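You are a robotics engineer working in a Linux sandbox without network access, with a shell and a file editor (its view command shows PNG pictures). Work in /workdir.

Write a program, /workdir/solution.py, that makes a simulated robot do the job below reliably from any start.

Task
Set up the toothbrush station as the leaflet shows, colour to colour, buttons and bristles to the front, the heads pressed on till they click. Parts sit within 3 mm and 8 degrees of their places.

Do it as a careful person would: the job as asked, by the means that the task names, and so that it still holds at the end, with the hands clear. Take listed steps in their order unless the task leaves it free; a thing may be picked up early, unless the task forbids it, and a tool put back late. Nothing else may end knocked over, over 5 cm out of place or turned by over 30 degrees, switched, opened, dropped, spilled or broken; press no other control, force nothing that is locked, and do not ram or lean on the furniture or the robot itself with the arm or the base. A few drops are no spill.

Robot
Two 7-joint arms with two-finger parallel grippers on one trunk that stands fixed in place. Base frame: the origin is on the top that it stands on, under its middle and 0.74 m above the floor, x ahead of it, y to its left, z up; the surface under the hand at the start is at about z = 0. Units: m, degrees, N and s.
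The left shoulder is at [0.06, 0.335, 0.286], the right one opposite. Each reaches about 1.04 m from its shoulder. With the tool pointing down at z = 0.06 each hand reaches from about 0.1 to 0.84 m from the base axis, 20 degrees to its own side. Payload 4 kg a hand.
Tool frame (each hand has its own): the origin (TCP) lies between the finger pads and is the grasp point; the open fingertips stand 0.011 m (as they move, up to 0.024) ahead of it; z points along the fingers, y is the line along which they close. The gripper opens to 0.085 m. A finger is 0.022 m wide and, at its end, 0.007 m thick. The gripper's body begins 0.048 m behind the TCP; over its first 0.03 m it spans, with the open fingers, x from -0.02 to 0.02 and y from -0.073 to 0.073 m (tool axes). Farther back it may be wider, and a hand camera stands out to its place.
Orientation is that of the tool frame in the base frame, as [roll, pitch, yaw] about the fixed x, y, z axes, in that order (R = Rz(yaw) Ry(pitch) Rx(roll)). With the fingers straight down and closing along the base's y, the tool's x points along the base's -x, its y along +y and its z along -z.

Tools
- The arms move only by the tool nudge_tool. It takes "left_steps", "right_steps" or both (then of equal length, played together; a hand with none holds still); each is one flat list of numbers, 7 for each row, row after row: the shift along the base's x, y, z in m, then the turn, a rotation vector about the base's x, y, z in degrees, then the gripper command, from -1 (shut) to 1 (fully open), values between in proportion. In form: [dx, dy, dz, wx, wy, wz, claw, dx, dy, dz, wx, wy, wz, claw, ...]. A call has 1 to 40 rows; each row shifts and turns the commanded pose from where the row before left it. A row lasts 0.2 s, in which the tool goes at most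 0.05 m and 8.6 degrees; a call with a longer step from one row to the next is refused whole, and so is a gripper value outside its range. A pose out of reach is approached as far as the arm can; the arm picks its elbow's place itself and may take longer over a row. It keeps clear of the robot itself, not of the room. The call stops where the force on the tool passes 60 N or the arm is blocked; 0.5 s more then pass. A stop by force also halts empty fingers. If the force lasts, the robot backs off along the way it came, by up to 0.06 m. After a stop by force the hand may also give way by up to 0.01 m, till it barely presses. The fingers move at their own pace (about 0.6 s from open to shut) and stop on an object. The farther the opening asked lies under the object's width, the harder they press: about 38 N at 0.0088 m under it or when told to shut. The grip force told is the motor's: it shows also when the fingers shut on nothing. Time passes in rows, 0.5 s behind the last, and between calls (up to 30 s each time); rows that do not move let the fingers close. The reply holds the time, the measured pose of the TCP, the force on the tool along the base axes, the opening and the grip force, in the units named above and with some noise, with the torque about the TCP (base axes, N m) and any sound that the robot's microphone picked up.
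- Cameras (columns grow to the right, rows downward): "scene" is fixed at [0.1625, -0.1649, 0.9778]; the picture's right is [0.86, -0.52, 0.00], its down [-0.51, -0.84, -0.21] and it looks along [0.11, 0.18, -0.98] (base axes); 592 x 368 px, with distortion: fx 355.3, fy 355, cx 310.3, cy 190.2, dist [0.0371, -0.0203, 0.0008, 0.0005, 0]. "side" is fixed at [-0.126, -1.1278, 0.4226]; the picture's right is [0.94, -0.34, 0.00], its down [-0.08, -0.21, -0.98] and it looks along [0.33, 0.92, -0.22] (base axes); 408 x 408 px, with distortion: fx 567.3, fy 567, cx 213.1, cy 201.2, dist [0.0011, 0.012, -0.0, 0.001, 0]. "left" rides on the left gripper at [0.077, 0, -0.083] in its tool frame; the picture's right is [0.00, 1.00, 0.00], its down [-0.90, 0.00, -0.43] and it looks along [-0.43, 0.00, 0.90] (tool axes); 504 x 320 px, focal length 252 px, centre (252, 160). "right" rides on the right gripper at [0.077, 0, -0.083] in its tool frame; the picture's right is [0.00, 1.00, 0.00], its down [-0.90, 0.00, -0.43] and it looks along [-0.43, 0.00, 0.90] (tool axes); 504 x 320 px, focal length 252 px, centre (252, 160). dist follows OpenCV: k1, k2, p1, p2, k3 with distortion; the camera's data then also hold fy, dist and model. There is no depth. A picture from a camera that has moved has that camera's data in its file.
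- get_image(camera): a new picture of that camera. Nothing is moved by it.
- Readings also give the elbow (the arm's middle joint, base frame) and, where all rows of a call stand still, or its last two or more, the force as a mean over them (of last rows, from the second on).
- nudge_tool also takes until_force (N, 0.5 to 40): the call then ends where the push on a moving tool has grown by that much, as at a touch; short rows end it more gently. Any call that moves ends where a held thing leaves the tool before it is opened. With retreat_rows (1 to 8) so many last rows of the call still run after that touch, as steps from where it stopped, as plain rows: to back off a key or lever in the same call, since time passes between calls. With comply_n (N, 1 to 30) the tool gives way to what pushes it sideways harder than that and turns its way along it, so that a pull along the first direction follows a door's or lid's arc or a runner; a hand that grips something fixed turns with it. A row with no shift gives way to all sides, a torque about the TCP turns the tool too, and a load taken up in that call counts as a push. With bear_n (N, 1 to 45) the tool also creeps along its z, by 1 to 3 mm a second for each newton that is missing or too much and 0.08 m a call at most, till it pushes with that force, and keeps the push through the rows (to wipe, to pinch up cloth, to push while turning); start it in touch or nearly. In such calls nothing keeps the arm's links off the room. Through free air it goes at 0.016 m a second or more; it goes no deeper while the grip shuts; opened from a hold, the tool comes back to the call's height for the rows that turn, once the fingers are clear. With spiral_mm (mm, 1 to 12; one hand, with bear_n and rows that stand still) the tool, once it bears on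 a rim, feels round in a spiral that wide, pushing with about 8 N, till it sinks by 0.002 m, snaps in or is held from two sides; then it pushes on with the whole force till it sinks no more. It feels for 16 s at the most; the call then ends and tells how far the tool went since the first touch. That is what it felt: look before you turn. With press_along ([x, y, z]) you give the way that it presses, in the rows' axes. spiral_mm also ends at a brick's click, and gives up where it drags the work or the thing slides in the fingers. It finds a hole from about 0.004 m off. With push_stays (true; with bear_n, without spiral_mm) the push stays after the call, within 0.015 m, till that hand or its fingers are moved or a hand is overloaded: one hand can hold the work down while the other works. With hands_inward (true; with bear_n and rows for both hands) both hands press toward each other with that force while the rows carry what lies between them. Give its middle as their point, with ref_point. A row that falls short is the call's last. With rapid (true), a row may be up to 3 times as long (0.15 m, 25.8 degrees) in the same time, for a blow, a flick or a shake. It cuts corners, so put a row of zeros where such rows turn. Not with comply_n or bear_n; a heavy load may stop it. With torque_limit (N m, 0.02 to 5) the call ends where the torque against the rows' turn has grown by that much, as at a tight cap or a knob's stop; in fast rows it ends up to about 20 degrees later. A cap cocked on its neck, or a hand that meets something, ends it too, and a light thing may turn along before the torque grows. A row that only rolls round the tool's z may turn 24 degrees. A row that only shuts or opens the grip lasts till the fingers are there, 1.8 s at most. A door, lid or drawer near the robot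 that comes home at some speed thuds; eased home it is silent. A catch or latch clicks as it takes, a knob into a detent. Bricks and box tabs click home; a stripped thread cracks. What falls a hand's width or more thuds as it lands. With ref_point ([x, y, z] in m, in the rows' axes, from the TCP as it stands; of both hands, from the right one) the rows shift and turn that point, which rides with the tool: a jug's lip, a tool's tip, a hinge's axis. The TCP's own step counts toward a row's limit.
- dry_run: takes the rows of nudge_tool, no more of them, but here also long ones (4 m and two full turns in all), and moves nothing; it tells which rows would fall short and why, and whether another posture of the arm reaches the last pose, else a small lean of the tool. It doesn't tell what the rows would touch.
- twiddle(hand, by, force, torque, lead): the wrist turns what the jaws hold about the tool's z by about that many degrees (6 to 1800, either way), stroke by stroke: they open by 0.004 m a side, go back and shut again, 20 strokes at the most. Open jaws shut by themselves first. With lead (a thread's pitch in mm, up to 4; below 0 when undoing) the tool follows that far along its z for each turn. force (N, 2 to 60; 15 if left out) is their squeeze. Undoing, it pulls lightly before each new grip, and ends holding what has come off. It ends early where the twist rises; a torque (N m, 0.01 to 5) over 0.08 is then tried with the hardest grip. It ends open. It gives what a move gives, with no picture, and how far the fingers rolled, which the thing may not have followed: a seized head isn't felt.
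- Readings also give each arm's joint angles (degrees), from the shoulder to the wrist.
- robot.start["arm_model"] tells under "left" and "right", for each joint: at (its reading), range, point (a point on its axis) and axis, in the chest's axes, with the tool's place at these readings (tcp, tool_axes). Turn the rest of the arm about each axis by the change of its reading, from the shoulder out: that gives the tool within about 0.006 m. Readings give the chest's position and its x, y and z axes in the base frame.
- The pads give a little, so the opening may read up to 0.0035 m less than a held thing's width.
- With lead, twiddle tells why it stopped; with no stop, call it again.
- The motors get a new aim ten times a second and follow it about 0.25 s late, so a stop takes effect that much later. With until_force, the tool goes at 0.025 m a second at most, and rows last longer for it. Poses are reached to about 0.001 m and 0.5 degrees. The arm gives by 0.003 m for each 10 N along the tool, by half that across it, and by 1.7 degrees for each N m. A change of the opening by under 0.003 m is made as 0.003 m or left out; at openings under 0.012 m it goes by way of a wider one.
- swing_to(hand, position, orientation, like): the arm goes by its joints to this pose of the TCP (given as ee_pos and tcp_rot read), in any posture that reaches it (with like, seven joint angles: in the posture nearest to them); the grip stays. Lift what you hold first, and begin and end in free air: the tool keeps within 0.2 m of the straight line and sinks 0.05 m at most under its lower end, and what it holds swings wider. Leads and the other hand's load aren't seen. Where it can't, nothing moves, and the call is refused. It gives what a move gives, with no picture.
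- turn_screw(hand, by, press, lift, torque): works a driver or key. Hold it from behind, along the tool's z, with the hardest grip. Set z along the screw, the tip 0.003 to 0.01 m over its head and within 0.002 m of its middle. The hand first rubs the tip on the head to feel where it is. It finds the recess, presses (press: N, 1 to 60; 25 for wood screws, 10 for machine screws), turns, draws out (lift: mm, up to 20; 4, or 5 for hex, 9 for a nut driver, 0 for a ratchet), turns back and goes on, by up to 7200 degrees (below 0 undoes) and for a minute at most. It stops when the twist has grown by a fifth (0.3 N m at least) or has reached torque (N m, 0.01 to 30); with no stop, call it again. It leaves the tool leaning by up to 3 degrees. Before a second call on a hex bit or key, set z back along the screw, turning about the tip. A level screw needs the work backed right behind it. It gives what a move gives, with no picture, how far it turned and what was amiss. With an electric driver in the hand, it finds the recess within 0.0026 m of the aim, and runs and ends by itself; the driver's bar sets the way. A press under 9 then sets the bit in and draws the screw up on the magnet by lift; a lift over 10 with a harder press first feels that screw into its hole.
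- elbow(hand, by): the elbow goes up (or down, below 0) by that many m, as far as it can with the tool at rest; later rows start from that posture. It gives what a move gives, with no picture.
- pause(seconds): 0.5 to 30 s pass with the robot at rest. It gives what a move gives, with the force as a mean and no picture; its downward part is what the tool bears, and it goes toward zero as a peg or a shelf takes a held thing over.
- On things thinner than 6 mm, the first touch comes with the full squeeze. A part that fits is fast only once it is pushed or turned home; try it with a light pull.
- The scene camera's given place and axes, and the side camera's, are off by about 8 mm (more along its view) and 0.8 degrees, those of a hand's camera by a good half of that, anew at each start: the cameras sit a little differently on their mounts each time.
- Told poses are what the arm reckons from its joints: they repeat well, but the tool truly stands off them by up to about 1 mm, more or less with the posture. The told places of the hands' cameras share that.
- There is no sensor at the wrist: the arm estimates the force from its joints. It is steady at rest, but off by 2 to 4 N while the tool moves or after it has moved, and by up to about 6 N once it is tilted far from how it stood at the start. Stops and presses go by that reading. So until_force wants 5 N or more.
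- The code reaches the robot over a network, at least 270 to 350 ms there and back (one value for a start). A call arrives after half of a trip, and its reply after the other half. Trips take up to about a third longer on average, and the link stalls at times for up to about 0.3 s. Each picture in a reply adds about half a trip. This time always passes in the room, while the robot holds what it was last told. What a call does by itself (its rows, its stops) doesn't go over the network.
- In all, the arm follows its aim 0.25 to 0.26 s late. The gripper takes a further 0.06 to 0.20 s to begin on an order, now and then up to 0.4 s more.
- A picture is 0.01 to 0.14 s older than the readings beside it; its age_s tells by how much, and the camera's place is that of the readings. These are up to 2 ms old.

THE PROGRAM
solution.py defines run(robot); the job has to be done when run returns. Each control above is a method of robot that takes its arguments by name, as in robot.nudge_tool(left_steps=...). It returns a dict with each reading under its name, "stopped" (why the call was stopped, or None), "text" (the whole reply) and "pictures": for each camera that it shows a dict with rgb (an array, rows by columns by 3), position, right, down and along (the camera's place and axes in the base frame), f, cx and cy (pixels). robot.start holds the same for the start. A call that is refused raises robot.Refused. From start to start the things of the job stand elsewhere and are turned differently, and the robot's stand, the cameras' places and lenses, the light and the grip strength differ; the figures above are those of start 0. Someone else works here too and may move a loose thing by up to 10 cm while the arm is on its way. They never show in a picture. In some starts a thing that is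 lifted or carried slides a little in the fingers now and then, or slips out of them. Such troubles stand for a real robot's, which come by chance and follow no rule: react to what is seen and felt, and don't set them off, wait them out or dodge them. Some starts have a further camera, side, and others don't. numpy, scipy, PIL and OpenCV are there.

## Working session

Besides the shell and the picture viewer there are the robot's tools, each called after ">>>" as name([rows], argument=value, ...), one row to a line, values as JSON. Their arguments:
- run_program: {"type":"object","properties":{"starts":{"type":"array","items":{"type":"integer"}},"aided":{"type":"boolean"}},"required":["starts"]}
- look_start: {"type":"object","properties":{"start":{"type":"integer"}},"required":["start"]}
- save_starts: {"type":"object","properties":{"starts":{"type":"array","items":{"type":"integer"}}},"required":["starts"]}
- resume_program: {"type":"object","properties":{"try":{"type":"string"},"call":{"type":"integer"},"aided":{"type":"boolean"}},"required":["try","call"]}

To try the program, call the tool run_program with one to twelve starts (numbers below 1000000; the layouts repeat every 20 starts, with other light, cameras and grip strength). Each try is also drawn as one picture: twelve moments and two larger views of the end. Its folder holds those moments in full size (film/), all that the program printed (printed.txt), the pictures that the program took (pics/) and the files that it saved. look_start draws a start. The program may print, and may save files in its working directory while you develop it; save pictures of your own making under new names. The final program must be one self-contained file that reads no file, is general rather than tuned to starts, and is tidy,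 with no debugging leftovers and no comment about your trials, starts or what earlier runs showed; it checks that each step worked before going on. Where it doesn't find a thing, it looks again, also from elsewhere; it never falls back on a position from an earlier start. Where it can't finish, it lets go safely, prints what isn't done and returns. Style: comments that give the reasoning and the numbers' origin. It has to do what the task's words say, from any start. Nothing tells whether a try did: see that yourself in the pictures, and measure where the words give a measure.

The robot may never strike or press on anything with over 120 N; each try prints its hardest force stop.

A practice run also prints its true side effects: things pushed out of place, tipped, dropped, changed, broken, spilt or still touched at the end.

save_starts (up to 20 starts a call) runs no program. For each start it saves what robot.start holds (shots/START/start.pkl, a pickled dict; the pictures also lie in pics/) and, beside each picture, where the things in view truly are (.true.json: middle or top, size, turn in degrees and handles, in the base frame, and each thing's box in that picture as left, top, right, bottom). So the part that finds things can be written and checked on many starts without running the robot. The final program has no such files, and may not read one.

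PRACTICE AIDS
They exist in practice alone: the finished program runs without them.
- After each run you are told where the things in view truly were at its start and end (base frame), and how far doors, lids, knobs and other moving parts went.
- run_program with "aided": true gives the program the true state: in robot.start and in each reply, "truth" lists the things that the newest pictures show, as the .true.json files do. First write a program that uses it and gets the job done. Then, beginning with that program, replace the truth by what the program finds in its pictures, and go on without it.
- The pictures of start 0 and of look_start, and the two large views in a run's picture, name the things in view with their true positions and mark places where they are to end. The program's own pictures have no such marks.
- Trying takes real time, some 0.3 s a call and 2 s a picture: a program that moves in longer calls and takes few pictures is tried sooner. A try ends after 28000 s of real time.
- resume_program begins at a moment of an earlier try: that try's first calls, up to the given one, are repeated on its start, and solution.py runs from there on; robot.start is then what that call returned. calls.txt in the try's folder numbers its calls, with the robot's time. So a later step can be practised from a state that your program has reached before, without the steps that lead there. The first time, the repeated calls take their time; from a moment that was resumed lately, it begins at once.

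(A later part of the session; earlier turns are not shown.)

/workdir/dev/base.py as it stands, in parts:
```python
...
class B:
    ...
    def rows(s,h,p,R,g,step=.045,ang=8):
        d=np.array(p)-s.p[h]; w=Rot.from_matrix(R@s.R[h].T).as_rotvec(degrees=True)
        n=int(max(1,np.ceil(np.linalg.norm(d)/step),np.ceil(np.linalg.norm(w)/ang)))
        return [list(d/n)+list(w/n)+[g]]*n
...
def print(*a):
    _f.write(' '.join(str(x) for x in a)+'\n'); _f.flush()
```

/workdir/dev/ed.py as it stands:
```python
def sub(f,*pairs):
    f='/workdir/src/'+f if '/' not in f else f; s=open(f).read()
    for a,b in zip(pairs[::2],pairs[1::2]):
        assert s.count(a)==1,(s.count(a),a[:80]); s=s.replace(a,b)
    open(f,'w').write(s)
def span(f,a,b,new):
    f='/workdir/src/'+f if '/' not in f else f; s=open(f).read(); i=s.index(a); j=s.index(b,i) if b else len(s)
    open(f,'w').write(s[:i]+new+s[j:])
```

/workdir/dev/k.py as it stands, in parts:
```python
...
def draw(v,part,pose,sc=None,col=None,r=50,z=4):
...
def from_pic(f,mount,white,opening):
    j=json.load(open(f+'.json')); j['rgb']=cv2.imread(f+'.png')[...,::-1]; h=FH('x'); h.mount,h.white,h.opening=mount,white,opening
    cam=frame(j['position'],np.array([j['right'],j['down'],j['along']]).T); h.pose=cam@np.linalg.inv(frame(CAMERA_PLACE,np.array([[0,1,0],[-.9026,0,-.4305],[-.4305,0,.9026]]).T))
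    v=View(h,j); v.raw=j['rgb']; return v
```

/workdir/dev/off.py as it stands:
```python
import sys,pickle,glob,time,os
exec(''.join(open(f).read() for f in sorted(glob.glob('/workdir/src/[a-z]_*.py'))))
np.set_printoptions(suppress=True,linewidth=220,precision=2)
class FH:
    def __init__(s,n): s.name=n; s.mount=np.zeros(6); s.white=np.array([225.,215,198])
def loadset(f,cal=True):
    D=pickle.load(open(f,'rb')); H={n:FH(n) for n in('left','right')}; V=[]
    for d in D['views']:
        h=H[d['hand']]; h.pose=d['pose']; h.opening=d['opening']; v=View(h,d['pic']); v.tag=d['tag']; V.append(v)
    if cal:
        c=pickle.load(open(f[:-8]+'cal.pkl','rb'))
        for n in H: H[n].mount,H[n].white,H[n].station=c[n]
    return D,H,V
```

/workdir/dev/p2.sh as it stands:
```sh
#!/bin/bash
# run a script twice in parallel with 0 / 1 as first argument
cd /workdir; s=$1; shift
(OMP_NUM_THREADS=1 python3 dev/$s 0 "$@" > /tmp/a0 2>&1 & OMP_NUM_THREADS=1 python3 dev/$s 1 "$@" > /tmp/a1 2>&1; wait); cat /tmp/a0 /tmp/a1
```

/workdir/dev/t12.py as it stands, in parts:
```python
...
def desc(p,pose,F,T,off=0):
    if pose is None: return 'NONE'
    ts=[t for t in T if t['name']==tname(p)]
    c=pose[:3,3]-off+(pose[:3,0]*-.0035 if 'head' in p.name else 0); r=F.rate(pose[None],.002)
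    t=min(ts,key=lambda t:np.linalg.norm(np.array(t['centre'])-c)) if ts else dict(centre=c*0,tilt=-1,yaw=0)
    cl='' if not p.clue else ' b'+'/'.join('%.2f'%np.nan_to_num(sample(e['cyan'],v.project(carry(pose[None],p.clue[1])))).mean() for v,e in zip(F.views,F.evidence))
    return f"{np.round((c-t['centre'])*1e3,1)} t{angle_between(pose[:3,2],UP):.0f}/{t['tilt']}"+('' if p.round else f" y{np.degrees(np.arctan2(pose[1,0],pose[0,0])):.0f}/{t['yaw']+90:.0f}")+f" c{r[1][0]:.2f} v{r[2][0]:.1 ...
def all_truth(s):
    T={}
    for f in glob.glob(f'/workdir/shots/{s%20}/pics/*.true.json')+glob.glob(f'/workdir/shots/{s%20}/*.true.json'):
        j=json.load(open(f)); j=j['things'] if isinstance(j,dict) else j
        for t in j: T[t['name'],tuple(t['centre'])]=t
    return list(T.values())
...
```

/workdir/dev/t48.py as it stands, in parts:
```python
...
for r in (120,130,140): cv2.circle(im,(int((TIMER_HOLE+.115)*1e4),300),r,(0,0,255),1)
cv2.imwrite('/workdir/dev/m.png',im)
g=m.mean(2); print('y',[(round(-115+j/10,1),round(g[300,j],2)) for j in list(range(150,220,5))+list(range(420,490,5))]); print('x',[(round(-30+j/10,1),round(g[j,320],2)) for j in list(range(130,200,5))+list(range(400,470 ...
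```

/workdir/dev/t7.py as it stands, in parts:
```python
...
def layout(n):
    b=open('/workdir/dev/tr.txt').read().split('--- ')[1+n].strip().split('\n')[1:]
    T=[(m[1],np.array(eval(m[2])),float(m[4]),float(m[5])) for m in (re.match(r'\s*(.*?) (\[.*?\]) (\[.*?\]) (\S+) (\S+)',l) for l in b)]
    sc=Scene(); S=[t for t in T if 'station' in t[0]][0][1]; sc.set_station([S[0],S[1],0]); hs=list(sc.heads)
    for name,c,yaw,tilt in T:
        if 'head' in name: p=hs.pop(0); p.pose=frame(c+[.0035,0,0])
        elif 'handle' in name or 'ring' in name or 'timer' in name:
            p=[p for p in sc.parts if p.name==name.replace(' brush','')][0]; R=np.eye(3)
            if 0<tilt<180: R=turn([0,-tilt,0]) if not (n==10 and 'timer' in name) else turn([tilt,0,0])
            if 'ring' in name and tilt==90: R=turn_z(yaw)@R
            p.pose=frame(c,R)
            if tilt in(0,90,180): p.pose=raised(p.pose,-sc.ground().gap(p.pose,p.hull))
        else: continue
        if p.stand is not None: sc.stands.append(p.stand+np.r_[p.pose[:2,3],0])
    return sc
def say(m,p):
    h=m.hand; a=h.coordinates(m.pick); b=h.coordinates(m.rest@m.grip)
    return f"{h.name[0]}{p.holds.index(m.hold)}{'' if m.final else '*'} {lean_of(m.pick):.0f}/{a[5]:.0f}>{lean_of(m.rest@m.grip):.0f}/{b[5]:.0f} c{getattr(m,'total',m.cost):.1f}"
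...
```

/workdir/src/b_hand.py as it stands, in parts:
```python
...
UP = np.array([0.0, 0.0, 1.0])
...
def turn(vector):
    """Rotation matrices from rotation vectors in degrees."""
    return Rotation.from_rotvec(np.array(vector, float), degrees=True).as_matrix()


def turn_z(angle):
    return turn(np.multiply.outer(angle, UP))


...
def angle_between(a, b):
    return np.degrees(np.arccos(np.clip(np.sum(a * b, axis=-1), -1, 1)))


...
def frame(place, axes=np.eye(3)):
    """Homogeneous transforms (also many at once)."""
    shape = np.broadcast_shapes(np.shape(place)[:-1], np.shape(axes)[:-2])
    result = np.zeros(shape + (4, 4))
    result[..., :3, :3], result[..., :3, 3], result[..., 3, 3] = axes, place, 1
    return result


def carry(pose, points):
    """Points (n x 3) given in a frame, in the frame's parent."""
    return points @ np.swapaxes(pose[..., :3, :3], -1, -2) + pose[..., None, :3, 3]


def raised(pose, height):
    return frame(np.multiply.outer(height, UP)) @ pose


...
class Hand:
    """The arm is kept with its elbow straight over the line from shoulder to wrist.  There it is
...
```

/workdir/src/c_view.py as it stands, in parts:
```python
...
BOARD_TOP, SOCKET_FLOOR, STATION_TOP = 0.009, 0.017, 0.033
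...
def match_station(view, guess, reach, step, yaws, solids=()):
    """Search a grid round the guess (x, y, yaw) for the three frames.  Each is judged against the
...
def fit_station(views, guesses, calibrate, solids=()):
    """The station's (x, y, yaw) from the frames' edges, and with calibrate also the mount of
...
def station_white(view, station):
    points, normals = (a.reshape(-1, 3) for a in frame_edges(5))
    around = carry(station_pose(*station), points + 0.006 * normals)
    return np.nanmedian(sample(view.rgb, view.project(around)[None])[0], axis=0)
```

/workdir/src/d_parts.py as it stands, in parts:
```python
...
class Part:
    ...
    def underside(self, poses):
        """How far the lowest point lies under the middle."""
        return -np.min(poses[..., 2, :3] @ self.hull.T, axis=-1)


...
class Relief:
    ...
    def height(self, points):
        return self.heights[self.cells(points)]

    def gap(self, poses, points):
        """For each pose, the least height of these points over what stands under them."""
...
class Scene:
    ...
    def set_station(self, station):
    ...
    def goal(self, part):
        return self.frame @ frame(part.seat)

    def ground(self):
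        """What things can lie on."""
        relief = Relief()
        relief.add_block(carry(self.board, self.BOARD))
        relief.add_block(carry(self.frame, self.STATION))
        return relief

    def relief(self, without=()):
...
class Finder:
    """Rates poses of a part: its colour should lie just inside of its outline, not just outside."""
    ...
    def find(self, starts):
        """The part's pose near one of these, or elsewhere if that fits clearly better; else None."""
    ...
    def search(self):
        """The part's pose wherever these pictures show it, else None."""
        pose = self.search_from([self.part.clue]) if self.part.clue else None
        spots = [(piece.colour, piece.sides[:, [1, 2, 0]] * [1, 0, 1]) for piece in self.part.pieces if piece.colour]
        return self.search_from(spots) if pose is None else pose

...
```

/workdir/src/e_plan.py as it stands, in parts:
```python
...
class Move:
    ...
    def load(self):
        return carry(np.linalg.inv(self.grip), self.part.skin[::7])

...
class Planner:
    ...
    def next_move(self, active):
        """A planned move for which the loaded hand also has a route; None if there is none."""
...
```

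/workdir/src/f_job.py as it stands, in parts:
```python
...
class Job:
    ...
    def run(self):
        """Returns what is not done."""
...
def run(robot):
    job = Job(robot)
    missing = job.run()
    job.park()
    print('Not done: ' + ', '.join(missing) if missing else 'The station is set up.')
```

```bash
cd /workdir; cat > dev/re.py.txt <<'E'
exec(open('/workdir/dev/t12.py').read().split("if __name__")[0])
st=pickle.load(open('/workdir/shots/8/start.pkl','rb')); Rb=type('R',(),dict(start=st))()
exec('def layout'+open('/workdir/dev/t7.py').read().split('def layout')[1].split('if __name__')[0])
def rebuild(run):
    """calibrations from an unaided run's pictures -> loader of views, station"""
    d=f'/workdir/runs/{run}'; n=int(run.split('start')[1]); sc=layout(n%20)
    fs=[f[:-5] for f in sorted(glob.glob(d+'/pics/*.json')) if not re.search('000_|true',f)]; cal={}; S=[]
    for name,ix in (('right',range(2,6)),('left',range(8,12))):
        V=[from_pic(fs[i],np.zeros(6),np.array([225.,215,198]),.085) for i in ix]
        for v in V: v.hand=V[0].hand
        M=[match_station(v,sc.station,.024,.001,(-4,-2,0,2,4))[1] for v in V]
        V[0].hand.white=np.median([station_white(*p) for p in zip(V,M)],axis=0); s,c=fit_station(V,M,True); S.append(s); cal[name]=V[0].hand
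        print(name,s*[1e3,1e3,1],c,cal[name].mount*1e3,cal[name].white)
    def view(k,opening=.085):
        f=[f for f in fs if int(f.split('/')[-1][:3])==k][0]; h=cal[f.split('_')[-1]]; return from_pic(f,h.mount,h.white,opening)
    return view,np.mean(S,axis=0),sc,all_truth(n)
E
mv dev/re.py.txt dev/reb.py; cat > dev/t50.py <<'E'
exec(open('/workdir/dev/reb.py').read())
view,S,sc,T=rebuild('038_start1011'); sc.station=None; sc.set_station(S)
for p in sc.handles: p.pose=sc.goal(p)
p=sc.rings[0]; q0=p.pose; rows=[]; H=[Hand(Rb,'left'),Hand(Rb,'right')]; H[0].wall=sc.wall
for pair in ((133,136),(139,144),(147,150),(154,158)):
    V=[view(k) for k in pair]; F=Finder(sc,p,V); p.pose=q=F.find([q0]); print(pair,desc(p,q,F,T))
    if q is None: p.pose=q0; continue
    m=Planner(sc,H,p).next_move(H[0]); print('   ',q[:3,2],say(m,p) if m else None)
    rows.append(np.hstack([draw(v,p,q,col=c,r=25,z=4) for v in V for c in (None,'pink','hole')]))
cv2.imwrite('/workdir/dev/m.png',np.vstack(rows))
E
OMP_NUM_THREADS=1 python3 dev/t50.py; sed -n 95,140p runs/038_start1011/calls.txt | tr '\n' ';'
```

```text
right [300.01  29.26   0.02] 432 [-3.59  1.71 -2.15  0.08 13.28 -5.01] [169.15 160.45 146.78]
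left [301.47  29.54  -0.04] 432 [  0.48   0.87 -13.93  -5.02  -4.     1.21] [228.43 215.42 198.72]
(133, 136) [ 1.2  0.2 -0.5] t0/0 c0.85 v2.0
    [-0.  0.  1.] None
(139, 144) [ 1.1 -0.1 -0.5] t0/0 c0.98 v2.0
    [0. 0. 1.] None
(147, 150) [ 1.7 -0.5 -0.5] t0/0 c0.88 v2.0
    [-0.  0.  1.] None
(154, 158) [ 1.2  0.2 -0.5] t0/0 c0.95 v2.0
    [-0.  0.  1.] None
95 262.6 s get_image;96 267.0 s nudge_tool;97 268.7 s nudge_tool;98 272.0 s nudge_tool;99 272.4 s get_image;100 274.0 s nudge_tool;101 277.5 s nudge_tool;102 279.1 s nudge_tool;103 280.9 s nudge_tool;104 285.9 s nudge_tool;105 287.8 s nudge_tool;106 289.5 s nudge_tool;107 289.9 s get_image;108 294.3 s nudge_tool;109 295.6 s nudge_tool;110 295.9 s get_image;111 301.2 s nudge_tool;112 302.5 s nudge_tool;113 302.9 s get_image;114 308.1 s nudge_tool;115 310.0 s nudge_tool;116 311.3 s nudge_tool;117 311.6 s get_image;118 315.6 s nudge_tool;119 316.9 s nudge_tool;120 317.3 s get_image;121 322.9 s nudge_tool;122 324.2 s nudge_tool;123 324.6 s get_image;124 329.3 s nudge_tool;125 330.6 s nudge_tool;126 331.0 s get_image;127 336.0 s nudge_tool;128 337.9 s nudge_tool;129 339.2 s nudge_tool;130 339.6 s get_image;131 344.8 s nudge_tool;132 346.1 s nudge_tool;133 346.5 s get_image;134 351.8 s nudge_tool;135 353.1 s nudge_tool;136 353.5 s get_image;137 358.6 s nudge_tool;138 359.9 s nudge_tool;139 360.2 s get_image;140 365.4 s nudge_tool;
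```

View /workdir/dev/m.png

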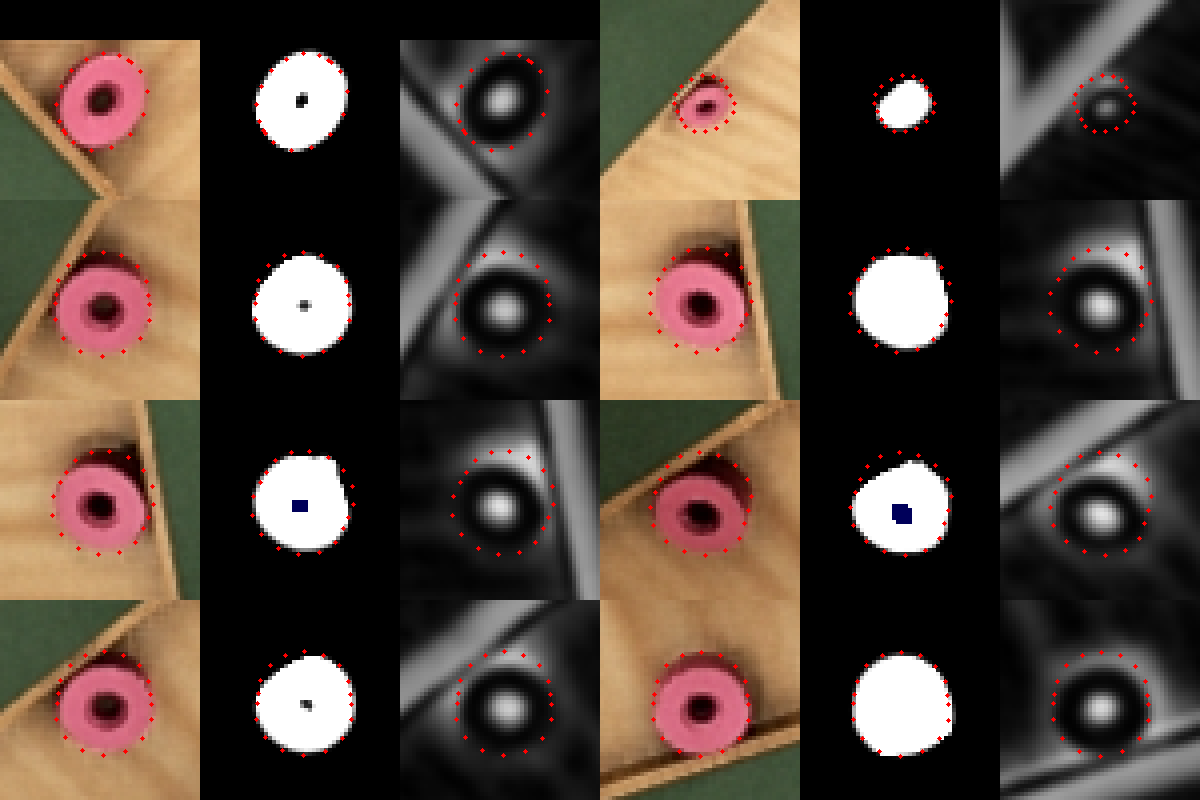

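```bash
cd /workdir; cat > dev/t51.py <<'E'
# all layouts with estimation errors: how often is there no plan, or a roundabout one
exec(open('/workdir/dev/t7.py').read().split("if __name__")[0])
N=int(sys.argv[2]); rng=np.random.default_rng(5)
for n in ([int(a) for a in sys.argv[3:]] or range(20))[int(sys.argv[1])::2]:
    sc=layout(n); H=[Hand(Rb,'left'),Hand(Rb,'right')]; H[0].wall=sc.wall
    if n==7: sc.rings[1].pose=frame([.2812,.3162,.010],turn([-49,0,0]))
    true=[p.pose for p in sc.parts]; S=sc.station.copy(); out=[]
    for k,p in enumerate(sc.parts):
        if k<3 or 5<k<9: continue
        res=[]
        for i in range(N):
            sc.station=None; sc.set_station(S+rng.normal(0,1,3)*[.0006,.0006,.15])
            for j,q in enumerate(sc.parts): q.pose=sc.goal(q) if j<k else frame(true[j][:3,3]+rng.normal(0,.001,3)*[1,1,0],turn_z(rng.normal(0,2))@true[j][:3,:3])
            if abs(abs(p.pose[2,2])-.5)>.49 and sc.ground().gap(p.pose,p.hull)>0: p.pose=raised(p.pose,-sc.ground().gap(p.pose,p.hull))
            p.bad_picks=[]; m=Planner(sc,H,p).next_move(H[0]); res.append('X' if m is None else '*' if not m.final else str(int(m.cost)))
        out.append(p.name[:6]+' '+''.join(res))
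    print(n,' | '.join(out),flush=True)
E
time dev/p2.sh t51.py 10 | sort -n
```

```text
0 pink r 0000000000 | orange 0000000000 | blue r 0000000000 | sand t 0000000000
1 pink r 0000000000 | orange 0000000000 | blue r 1111111111 | sand t 0000000000
2 pink r 0000000000 | orange 0000000000 | blue r 1111111111 | sand t 3333333333
3 pink r 1111111111 | orange 0000000000 | blue r 2222222332 | sand t 0000000000
4 pink r 1111111111 | orange 0000000000 | blue r 0000000000 | sand t 0000000000
5 pink r 0000000000 | orange 1111111111 | blue r 0000000000 | sand t 0000000000
6 pink r 0000000000 | orange 0000000000 | blue r 1111111111 | sand t **********
7 pink r 0000000000 | orange 1111111111 | blue r 0000000000 | sand t **********
8 pink r 0000000000 | orange 0000000000 | blue r 1111111111 | sand t **********
9 pink r 0001000000 | orange 0000000000 | blue r 0000000000 | sand t 0000000000
10 pink r 1112111111 | orange *333*33*** | blue r 1111111111 | sand t 3333333333
11 pink r 0000000000 | orange 0000000000 | blue r 2222222222 | sand t **********
12 pink r 0000000000 | orange 0000000000 | blue r 0000000000 | sand t 0000000000
13 pink r 0000000000 | orange 0000000000 | blue r 0000000000 | sand t 0000000000
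14 pink r 0000000000 | orange 0000000000 | blue r 0000000000 | sand t 0000000000
15 pink r 1111111111 | orange 0000000000 | blue r 1111111111 | sand t 0000000000
16 pink r 0000000000 | orange 0000000000 | blue r 0000000000 | sand t 0000000000
17 pink r 0000000000 | orange 1111111111 | blue r 0000000000 | sand t **********
18 pink r 0000000000 | orange 0000000000 | blue r 0000000000 | sand t 0000000000
19 pink r ********** | orange 0000000000 | blue r 0000000000 | sand t 0000000000
real	8m36.185s
user	15m5.675s
sys	0m35.591s
```

```bash
cd /workdir; python3 - <<'E'
exec(open('dev/ed.py').read())
sub('/workdir/dev/t7.py',"            if tilt in(0,90,180): p.pose=raised(p.pose,-sc.ground().gap(p.pose,p.hull))\n",
"            if tilt in(0,90,180): u=p.underside(p.pose); p.pose[2,3]=u+BOARD_TOP*(c[2]-u>.0045)\n            if n==7 and 'orange brush ring' in name: p.pose=frame([.2812,.3162,.010],turn([-49,0,0]))\n")
sub('/workdir/dev/t51.py',"        if k<3 or 5<k<9: continue","        if k not in KS: continue","N=int(sys.argv[2]);","KS=eval(os.environ.get('KS','(3,4,5)')); N=int(sys.argv[2]);",
"            if abs(abs(p.pose[2,2])-.5)>.49 and sc.ground().gap(p.pose,p.hull)>0: p.pose=raised(p.pose,-sc.ground().gap(p.pose,p.hull))\n",
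"            p.pose=p.pose@frame([0,0,0],turn_z(rng.uniform(0,360)))\n")
E
python3 - <<'E'
exec(open('/workdir/dev/t7.py').read().split("if __name__")[0])
for n in range(20):
    sc=layout(n); out=[]
    for p in sc.rings+[sc.timer]:
        rel=sc.relief([p]); w=carry(p.pose,p.skin); base=w[:,2].min()
        d=cv2.distanceTransform((rel.heights<base+.002).astype(np.uint8),cv2.DIST_L2,5)*2; g=Relief(d).height(w).min()
        if g<16: out.append(f'{p.name} gap {g:.0f} t{angle_between(p.pose[:3,2],UP):.0f} {p.pose[:3,3].round(3).tolist()}')
    print(n,out)
E
```

```text
0 ['blue ring gap 8 t0 [0.153, 0.085, 0.004]']
1 ['pink ring gap 12 t0 [0.199, 0.186, 0.004]', 'blue ring gap 10 t0 [0.201, 0.287, 0.004]']
2 ['orange ring gap 14 t0 [0.147, 0.15, 0.004]', 'blue ring gap 14 t0 [0.147, 0.225, 0.004]', 'sand timer gap 6 t90 [0.126, -0.131, 0.012]']
3 ['blue ring gap 15 t0 [0.098, 0.399, 0.004]']
4 []
5 ['pink ring gap 6 t0 [0.154, 0.03, 0.004]']
6 ['sand timer gap 0 t90 [0.132, -0.272, 0.012]']
7 ['orange ring gap 0 t49 [0.281, 0.316, 0.01]', 'sand timer gap 10 t90 [0.172, -0.194, 0.012]']
8 ['sand timer gap 10 t90 [0.122, -0.015, 0.012]']
9 ['pink ring gap 12 t0 [0.198, 0.201, 0.004]']
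10 ['pink ring gap 4 t0 [0.157, 0.39, 0.004]', 'orange ring gap 0 t90 [0.162, 0.291, 0.01]', 'blue ring gap 4 t0 [0.156, 0.217, 0.004]', 'sand timer gap 12 t90 [0.244, -0.301, 0.012]']
11 ['pink ring gap 0 t0 [0.16, 0.086, 0.004]', 'sand timer gap 8 t90 [0.124, -0.056, 0.012]']
12 []
13 []
14 ['orange ring gap 10 t0 [0.201, -0.072, 0.004]', 'sand timer gap 8 t0 [0.199, -0.274, 0.038]']
15 []
16 []
17 ['pink ring gap 14 t0 [0.147, 0.166, 0.004]', 'sand timer gap 8 t90 [0.123, -0.068, 0.012]']
18 ['blue ring gap 12 t0 [0.198, -0.14, 0.004]']
19 ['pink ring gap 4 t90 [0.206, 0.048, 0.01]', 'sand timer gap 12 t0 [0.195, -0.142, 0.038]']
```

```bash
cd /workdir && ls src dev | head -150 && md5sum solution.py && wc -l src/* && cat dev/t50.py && cat dev/t51.py && cat dev/p2.sh
```

```text
dev:
ba.py
ba13.py
back0.pkl
back1.pkl
base.py
casts.npy
col.py
col2.py
corr0.npy
corr13.npy
dbg.py
drops0.pkl
drops1.pkl
e1.py
e2.py
e3.py
e4.py
e5.py
e6.py
e7.py
ed.py
final_038.py
geo.py
heads.pkl
ik.py
k.py
lg.sh
m.png
m0.png
m1.png
m2.png
m3.png
mk.sh
mkprobe.py
mkprobe2.py
mont.py
odd.sh
off.py
p1.py
p2.py
p2.sh
pp.sh
reb.py
src_014
src_017
src_019
src_020
src_023
src_032
src_037
src_pre016
t1.py
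t10.py
t11.py
t12.py
t13.py
t14.py
t15.py
t16.py
t17.py
t18.py
t19.py
t2.py
t20.py
t21.py
t22.py
t23.py
t24.py
t25.py
t26.py
t27.py
t28.py
t29.py
t3.py
t30.py
t31.py
t32.py
t33.py
t34.py
t35.py
t36.py
t37.py
t38.py
t39.py
t4.py
t40.py
t41.py
t42.py
t43.py
t44.py
t45.py
t46.py
t47.py
t48.py
t49.py
t5.py
t50.py
t51.py
t6.py
t7.py
t8.py
tr.py
tr.txt
variants.py

src:
a_head.py
b_hand.py
c_view.py
d_parts.py
e_plan.py
f_job.py
bcd97bf68cb3f22a5661bfc5500678ce  solution.py
   19 src/a_head.py
  357 src/b_hand.py
  194 src/c_view.py
  475 src/d_parts.py
  287 src/e_plan.py
  416 src/f_job.py
 1748 total
exec(open('/workdir/dev/reb.py').read())
view,S,sc,T=rebuild('038_start1011'); sc.station=None; sc.set_station(S)
for p in sc.handles: p.pose=sc.goal(p)
p=sc.rings[0]; q0=p.pose; rows=[]; H=[Hand(Rb,'left'),Hand(Rb,'right')]; H[0].wall=sc.wall
for pair in ((133,136),(139,144),(147,150),(154,158)):
    V=[view(k) for k in pair]; F=Finder(sc,p,V); p.pose=q=F.find([q0]); print(pair,desc(p,q,F,T))
    if q is None: p.pose=q0; continue
    m=Planner(sc,H,p).next_move(H[0]); print('   ',q[:3,2],say(m,p) if m else None)
    rows.append(np.hstack([draw(v,p,q,col=c,r=25,z=4) for v in V for c in (None,'pink','hole')]))
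cv2.imwrite('/workdir/dev/m.png',np.vstack(rows))
# all layouts with estimation errors: how often is there no plan, or a roundabout one
exec(open('/workdir/dev/t7.py').read().split("if __name__")[0])
KS=eval(os.environ.get('KS','(3,4,5)')); N=int(sys.argv[2]); rng=np.random.default_rng(5)
for n in ([int(a) for a in sys.argv[3:]] or range(20))[int(sys.argv[1])::2]:
    sc=layout(n); H=[Hand(Rb,'left'),Hand(Rb,'right')]; H[0].wall=sc.wall
    if n==7: sc.rings[1].pose=frame([.2812,.3162,.010],turn([-49,0,0]))
    true=[p.pose for p in sc.parts]; S=sc.station.copy(); out=[]
    for k,p in enumerate(sc.parts):
        if k not in KS: continue
        res=[]
        for i in range(N):
            sc.station=None; sc.set_station(S+rng.normal(0,1,3)*[.0006,.0006,.15])
            for j,q in enumerate(sc.parts): q.pose=sc.goal(q) if j<k else frame(true[j][:3,3]+rng.normal(0,.001,3)*[1,1,0],turn_z(rng.normal(0,2))@true[j][:3,:3])
            p.pose=p.pose@frame([0,0,0],turn_z(rng.uniform(0,360)))
            p.bad_picks=[]; m=Planner(sc,H,p).next_move(H[0]); res.append('X' if m is None else '*' if not m.final else str(int(m.cost)))
        out.append(p.name[:6]+' '+''.join(res))
    print(n,' | '.join(out),flush=True)
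#!/bin/bash
# run a script twice in parallel with 0 / 1 as first argument
cd /workdir; s=$1; shift
(OMP_NUM_THREADS=1 python3 dev/$s 0 "$@" > /tmp/a0 2>&1 & OMP_NUM_THREADS=1 python3 dev/$s 1 "$@" > /tmp/a1 2>&1; wait); cat /tmp/a0 /tmp/a1
```

```bash
cd /workdir && cat src/a_head.py src/e_plan.py
```

```text
"""Set up the toothbrush station: handles, rings, heads (pressed till they click), sand timer.

Everything is found with the two hand cameras.  They are first calibrated on the station's
coloured socket frames.  Each part is then located by fitting its outline to colour evidence in
several pictures, and a grasp is chosen that is free of collisions both where the part lies and
where it has to go.  A part that cannot go there in one grasp is first stood up or laid out on a
free spot.  Every step ends with a look, and what is not in its place is done again.

Units are m, degrees and N.  The kit's measures were taken from calibrated close-up pictures,
the gripper's from its data sheet.
"""
from copy import copy
from functools import lru_cache

import cv2
import numpy as np
from scipy.optimize import least_squares
from scipy.spatial.transform import Rotation

# ---------------------------------------------------------------------------------------------
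# Planning: routes, viewpoints and grasps
# ---------------------------------------------------------------------------------------------
class Room:
    """The scene as one hand meets it.  The other arm is parked beyond 0.26 m on its own side."""

    def __init__(self, scene, hand, without=()):
        self.hand, self.relief = hand, scene.relief(without)
        heights = self.relief.heights.copy()
        heights[:, self.relief.y * hand.side < -0.26] = TALL
        self.close, roomy = Relief(heights).widened(0.002), Relief(heights.copy())
        roomy.add_block(pillar(*hand.shoulder[:2], FOOT_ZONE, TALL))
        self.upper, self.near = roomy.widened(0.002), roomy.widened(0.006)
        self.wide = Relief(np.maximum(Relief(heights * (heights < TALL)).widened(0.012).heights, self.upper.heights))
        lost = any(part.pose is None for part in scene.parts if part not in without)
        self.crossing = Relief(np.maximum(self.wide.heights, 0.085 * lost))  # a lost timer may stand anywhere

    def gap(self, poses, opening):
        """How far the gripper could sink from these poses.  The fingers may pass things at 2 mm, and
        their last 20 mm may enter the zone round the foot; the rest is less exactly known and keeps 6 mm."""
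        points = finger_points(opening)
        tips = points[:, 2] > fingertip(opening) - 0.02
        return np.min([self.close.gap(poses, points[tips]), self.upper.gap(poses, points[~tips]),
                       self.near.gap(poses, BODY_POINTS) - 0.005], axis=0)

    def crowding(self, poses, opening):
        """A cost for poses that pass things more closely than they have to."""
        return (0.3 * (self.near.gap(poses, finger_points(opening)) < -0.002) +
                0.3 * (self.wide.gap(poses, BODY_POINTS) < 0.008))

    def route(self, hand, target):
        """Straight up, across by way of one point, and straight down; None if there is no such way.
        A load is carried low, so that it would not fall far."""
        points = np.vstack([finger_points(hand.jaws)[::3], BODY_POINTS] + ([] if hand.load is None else [hand.load]))
        start = hand.over(hand.pose, 0.008)
        a, b = hand.coordinates(start), hand.coordinates(target)
        x, y, share = combinations(spaced(-0.15, 0.15, 0.05), spaced(-0.15, 0.15, 0.075), (0, 0.5, 1))
        detours = a + np.outer(share, b - a)
        detours[:, :2] = (a + b)[:2] / 2 + np.c_[x, y * max(1, abs(b - a)[1] / 0.3)]
        for vias in ([(a + b)[None] / 2] if hand.load is None else []) + [np.vstack([(a + b) / 2, detours])]:
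            ways = np.concatenate([np.linspace(a, vias, 14, axis=1), np.linspace(vias, b, 14, axis=1)], axis=1)
            ways[..., 2] = 0
            poses = tool_pose(ways)
            lowest = (0.03 if hand.load is None else 0.01) - self.crossing.gap(poses, points).min(axis=1)
            length = np.linalg.norm(np.diff(ways[..., :2], axis=1), axis=2).sum(axis=1)
            for extra in (0, 0.06, 0.14):  # near its shoulder the arm reaches better when higher
                height = np.maximum(lowest, min(a[2], b[2])) + extra
                heights = np.linspace(np.maximum(a[2], height), np.maximum(b[2], height), 28, axis=1)
                strain = hand.strain(raised(poses, heights))[:, 1:].max(axis=1)
                cost = np.where((strain < 1.15) & (height < 0.45), length + 4 * height + 0.05 * strain, np.inf)
                best = cost.argmin()
                if np.isfinite(cost[best]):
                    corners = [0, 27] if best == 0 else [0, 13, 27]
                    path = [*raised(poses[best, corners], heights[best, corners]), target]
                    return path if np.allclose(start[:2, 3], hand.pose[:2, 3]) else [start] + path
        return None

    def viewpoints(self, point, distance, spots, taken, front=None, floor=0.0):
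        """Tool poses to look at a point from, the best first.  Good ones are close, see the spots at a
        slant, unhidden and against plain ground, and differ from the directions already taken."""
        far, lean, bearing, yaw = combinations((1, 1.2, 1.45), (0, 15, 30, 45), range(0, 360, 45), range(0, 360, 20))
        far, lean, bearing, yaw = (a[(lean > 0) | (bearing == 0)] for a in (far, lean, np.radians(bearing), yaw))
        poses = looking_at(point, far * distance, lean * np.cos(bearing), lean * np.sin(bearing), yaw)
        strain = self.hand.strain(poses)
        usable = (strain < 0.7) & (poses[:, 2, 3] > floor) & (poses[:, 0, 3] > 0.1)  # in front of the arm's foot
        points = np.vstack([finger_points(FULL_OPENING)[::3], finger_points(0.03)[::3], BODY_POINTS])
        usable[usable] = self.wide.gap(poses[usable], points) > 0.025
        if not usable.any():
            return []
        poses = poses[usable]
        eyes = carry(poses, CAMERA_PLACE[None])
        rays = unit(eyes - spots)[:, :, None]
        before, behind = (spots[:, None] + rays * span[:, None]
                          for span in (spaced(0.012, 0.2, 0.004), spaced(-0.3, -0.02, 0.01)))
        hidden = (self.relief.height(before) > before[..., 2]).any(axis=2).mean(axis=1)
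        busy = ((self.relief.height(behind) > behind[..., 2]) & (behind[..., 2] > 0.02)).any(axis=2).mean(axis=1)
        way = unit(eyes[:, 0] - point)
        slant = 45 if np.ptp(spots[:, 2]) > 0.04 else 30
        swing = abs(self.hand.coordinates(poses)[:, 5] - self.hand.coordinates(self.hand.pose)[5])
        cost = ((far - 1 + lean / 120 + 0.4 * strain)[usable] + 2 * hidden + 0.4 * busy + swing / 700 +
                ((angle_between(way, UP) - slant) / 30) ** 2)
        for other in taken:
            cost += 1.5 * ramp(-angle_between(way, other), -55, 0) / len(taken) ** 0.5
        if front is not None:
            cost += 0.8 * ramp(-way @ front, -0.5, 0)
        return poses[np.argsort(cost)[:12]]


class Move:
    """Take a part at pick, with the jaws opened so far, and put it down at rest.  grip is the tool's
    pose in the part's frame; stop is how far over rest the fingers make it stay."""

    def __init__(self, hand, part, hold, opening, pick, grip, cost):
        self.hand, self.part, self.hold, self.opening = hand, part, hold, opening
        self.pick, self.grip, self.cost = pick, grip, cost
        self.rest, self.stop, self.final = None, 0.0, False

    @property
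    def load(self):
        return carry(np.linalg.inv(self.grip), self.part.skin[::7])

    @property
    def release(self):
        """The opening with which the fingers can rise past the whole part, a head's bristles included."""
        return round(2 * abs(self.load[:, 1]).max() + 0.009, 3)

    @property
    def hover(self):
        """How far over its rest the part is brought before it is lowered."""
        return self.part.entry + 0.02 if self.final else self.stop + 0.012


class Planner:
    STEEPEST = 60  # lean of the tool beyond which its wrist comes too near the table

    def __init__(self, scene, hands, part):
        self.scene, self.part = scene, part
        self.rooms = {hand: Room(scene, hand, without=[part]) for hand in hands}

    def picks(self, hand, hold, final):
        """All ways for this hand to take the part by this hold."""
        part, room, tip = self.part, self.rooms[hand], fingertip(hold.width)
        tilts = [t for t in range(-180, 180, 5) if not final or part.reversible or abs(t) <= part.most_lean]
        azimuth, tilt, centre, bite, shift = combinations(hold.azimuths, tilts, hold.centres, part.bites, part.shifts)
        axes = hold.axes @ turn_z(azimuth) @ turn(np.outer(tilt, [0, 1, 0])) @ DOWN
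        poses = part.pose @ frame(np.outer(centre, hold.axes[:, 2]), axes) @ frame(np.c_[shift, 0 * shift, bite - tip])
        cost = hold.cost + 20 * abs(shift) - bite
        usable = (lean_of(poses) <= self.STEEPEST) & (abs(poses[:, 2, 1]) < 0.55) & (room.hand.strain(poses) < 1)
        poses, cost = poses[usable], cost[usable]
        if len(poses) == 0:
            return []
        crowded, shut, moves = Room(self.scene, hand), room.gap(poses, hold.width), []
        for play, extra in ((0.018, 0.0), (0.010, 0.5)):
            # The tool goes down as far as it can; what counts is how much the pads then cover.
            opening = min(round(hold.width + play, 4), FULL_OPENING)
            gap = np.minimum(shut, crowded.close.gap(poses, finger_points(opening)) + 0.0005)
            picks = raised(poses, np.clip(0.0012 - gap, 0, None))
            grips = np.linalg.inv(part.pose) @ picks
            x, y, z = np.moveaxis(carry(np.linalg.inv(grips), hold.line), -1, 0)
            between = (abs(x) < PAD_HALF_WIDTH - 0.002) & (abs(y) < 0.002) & (z > tip - PAD_LENGTH + 0.002)
            covered = 0.001 * np.sum(between & (z < tip - 0.0005), axis=1)
            # The tips have to reach well past the axis, or they would squeeze a round part out.
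            usable = (covered >= 0.55 * part.grip) & np.any(between & (z < tip - 0.0035), axis=1)
            if part.keep_off is not None:
                x, _, z = np.moveaxis(carry(np.linalg.inv(grips), part.keep_off), -1, 0)
                usable &= ~np.any((abs(x) < PAD_HALF_WIDTH) & (z < tip), axis=1)
            usable[usable] = crowded.gap(picks[usable], opening) > 0
            picks, grips = picks[usable], grips[usable]
            lever = np.linalg.norm((picks[:, :3, 3] + 0.015 * picks[:, :3, 2] - part.pose[:3, 3])[:, :2], axis=1)
            total = ((cost + 2 * np.clip(1 - covered / part.grip, 0, 1))[usable] + extra + 5 * lever +
                     self.effort(room, picks, opening))
            # Grasps like one that failed (to about 25 degrees and 30 mm) cost more, and like two are out.
            failed = sum(np.exp(-np.sum((picks - pick)[:, :3] ** 2 * [2.5, 2.5, 2.5, 1000], axis=(1, 2)))
                         for pick in part.bad_picks)
            total += np.where(failed < 1.05, failed, np.inf)
            moves += [Move(hand, part, hold, opening, pick, grip, price)
                      for pick, grip, price in zip(picks, grips, total) if np.isfinite(price)]
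        return moves

    def effort(self, room, poses, opening):
        """The cost of working at these poses, which are reached and left vertically."""
        strain = np.maximum(room.hand.strain(poses), room.hand.strain(raised(poses, 0.05)))
        return np.where(strain < 1, (lean_of(poses) / 45) ** 2 + 0.5 * strain + room.crowding(poses, opening), np.inf)

    def put_costs(self, move, rests, final):
        """For each of these poses of the held part: the cost of putting it there, and how far over it
        the fingers stop."""
        room, poses = self.rooms[move.hand], rests @ move.grip
        cost, stop = np.full(len(poses), np.inf), np.zeros(len(poses))
        steepest = self.part.most_lean + 0.5 if final else self.STEEPEST
        usable = (lean_of(poses) <= steepest) & (room.hand.strain(poses) < 1)
        if usable.any():
            poses = poses[usable]
            gap = np.minimum(room.gap(poses, move.release), room.close.gap(poses, finger_points(move.hold.width)))
            stop[usable] = np.clip(-gap, 0, None)
            swing = abs(move.hand.coordinates(poses)[:, 5] - move.hand.coordinates(move.pick)[5])
            cost[usable] = self.effort(room, raised(poses, stop[usable]), move.release) + swing / 600
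        return np.where(stop <= self.part.slack + 0.0005, cost + 50 * stop, np.inf), stop

    def seats(self):
        part = self.part
        spin, flip = combinations(range(0, 360, 15) if part.round else [0], (0, 180) if part.reversible else [0])
        return self.scene.goal(part) @ frame([0, 0, 0], turn_z(spin) @ turn(np.outer(flip, [1, 0, 0])))

    def free_rests(self, axes):
        """Poses on free spots of the board with these axes, turned about the vertical, and a cost for
        being far away, or near other things or the edge."""
        scene, part = self.scene, self.part
        free = abs(scene.relief(without=[part]).heights - BOARD_TOP) < 0.001
        room = Relief(cv2.distanceTransform(free.astype(np.uint8), cv2.DIST_L2, 5) * Relief.CELL)
        x, y, yaw = combinations(spaced(-0.1, 0.1, 0.025), spaced(-0.3, 0.3, 0.025), range(0, 360, 30))
        rests = scene.board @ frame(np.c_[x, y, 0 * x + BOARD_TOP + part.underside(axes)], turn_z(yaw) @ axes)
        space = room.height(carry(rests, part.hull[::2])).min(axis=1)
        cost = 1.5 * ramp(-space, -0.05, -0.012) + 2.5 * np.linalg.norm(rests[:, :2, 3] - part.pose[:2, 3], axis=1)
        if axes[2, 2] < 0.5 and not part.reversible:  # to stand it up, a hand has to lean in from its top's side
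            lean = 45 * unit(np.cross(UP, rests[:, :3, 2]))[:, :2]
            yaw = np.degrees(np.arctan2(-lean[:, 0], lean[:, 1]))
            poses = tool_pose([np.c_[rests[:, :3, 3], lean, yaw + half] for half in (0, 180)])
            cost += 2 * np.min([hand.strain(poses) for hand in self.rooms], axis=(0, 1)).clip(0, 1)
        best = np.argsort(np.where(space > 0.012, cost, np.inf))[:min(1000, np.sum(space > 0.012))]
        return rests[best], cost[best]

    def direct(self, active):
        """The cheapest move that takes the part to its seat, or None."""
        moves = [move for hand in self.rooms for hold in self.part.holds if hold.final
                 for move in self.picks(hand, hold, True)]
        seats, best, least = self.seats(), None, np.inf
        for move in moves:
            move.cost += 0.15 * (move.hand is not active)
        for move in sorted(moves, key=lambda move: move.cost)[:400]:
            if move.cost >= least:
                break
            cost, stop = self.put_costs(move, seats, True)
            i = cost.argmin()
            if move.cost + cost[i] < least:
                best, least = move, move.cost + cost[i]
                move.cost, move.rest, move.stop, move.final = least, seats[i], stop[i], True
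        return best

    def aside(self, moves, lying):
        """Moves that stand the part up, or lay it down, on a free spot; the cheapest first."""
        part, options = self.part, []
        if lying:
            axis, lack = upright_turn(part.pose[:3, 2]), 90 - angle_between(part.pose[:3, 2], UP)
            ways = [turn(unit(axis + 1e-9) * lack * (abs(lack) > 10)) @ part.pose[:3, :3]]
        else:
            ways = [np.eye(3)] + [turn([180, 0, 0])] * part.reversible
        for axes in ways:
            rests, crowding = self.free_rests(axes)
            leans = [lean_of(axes @ move.grip[:3, :3]) for move in moves]
            order = np.argsort([move.cost + (lean / 45) ** 2 for move, lean in zip(moves, leans)])
            unlike = {}  # of grips with the same attitude only the cheapest
            for i in order:
                if leans[i] <= self.STEEPEST:
                    unlike.setdefault((moves[i].hand, *moves[i].grip[:3, :3].round(2).ravel()), moves[i])
            for move in list(unlike.values())[:16]:
                cost, stop = self.put_costs(move, rests, False)
                options += [(move.cost + price, move, rest, height)
                            for price, rest, height in zip(cost + crowding, rests, stop) if np.isfinite(price)]
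        return sorted(options, key=lambda option: option[0])

    def way_out(self, move):
        """Where the hand can put down what it holds, as it now hangs: (pose, stop) or (None, None)."""
        rests, crowding = self.free_rests(self.part.pose[:3, :3])
        cost, stop = self.put_costs(move, rests, False)
        best = np.argmin(cost + crowding) if np.isfinite(cost).any() else None
        return (None, None) if best is None else (rests[best], stop[best])

    def plan(self, active, depth=3):
        """The next move toward the seat: there at once, else upright onto a free spot, else laid out
        where it can be taken better.  The latter two only if there is a way on from there: a direct one
        or, at full depth, one by way of standing up."""
        move, part = self.direct(active), self.part
        if move or depth == 0:
            return move
        moves = [move for hand in self.rooms for hold in part.holds for move in self.picks(hand, hold, False)]
        start = part.pose
        for lying, onward_depth in ((False, 0), (True, 0), (True, 1))[:depth]:
            tried, options = [start], []
            for cost, move, rest, stop in self.aside(moves, lying) if moves else []:
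                if len(tried) > 10 or len(options) > 2 * (depth == 3):
                    break
                apart = min(np.sum((rest - other) ** 2 * [1, 1, 1, 300]) for other in tried)  # 1: 60 mm or 40 degrees
                if apart > 0.5 * len(tried):  # ever farther afield
                    tried.append(rest)
                    part.pose = rest
                    onward = self.plan(move.hand, onward_depth)
                    part.pose = start
                    options += [(cost + onward.cost, move, rest, stop)] if onward else []
            if options:  # a costly way on is one that a small error in putting down would bar
                cost, move, rest, stop = min(options, key=lambda option: option[0])
                move.cost, move.rest, move.stop = cost, rest, stop
                return move
        return None

    def next_move(self, active):
        """A planned move for which the loaded hand also has a route; None if there is none."""
        for _ in range(5):
            move = self.plan(active)
            if move is None:
                break
            loaded = copy(move.hand)
            loaded.pose, loaded.jaws, loaded.load = move.pick, move.hold.width, move.load
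            if self.rooms[move.hand].route(loaded, loaded.over(move.rest @ move.grip, move.hover)):
                return move
            self.part.bad_picks += [move.pick] * 2
        return None
```

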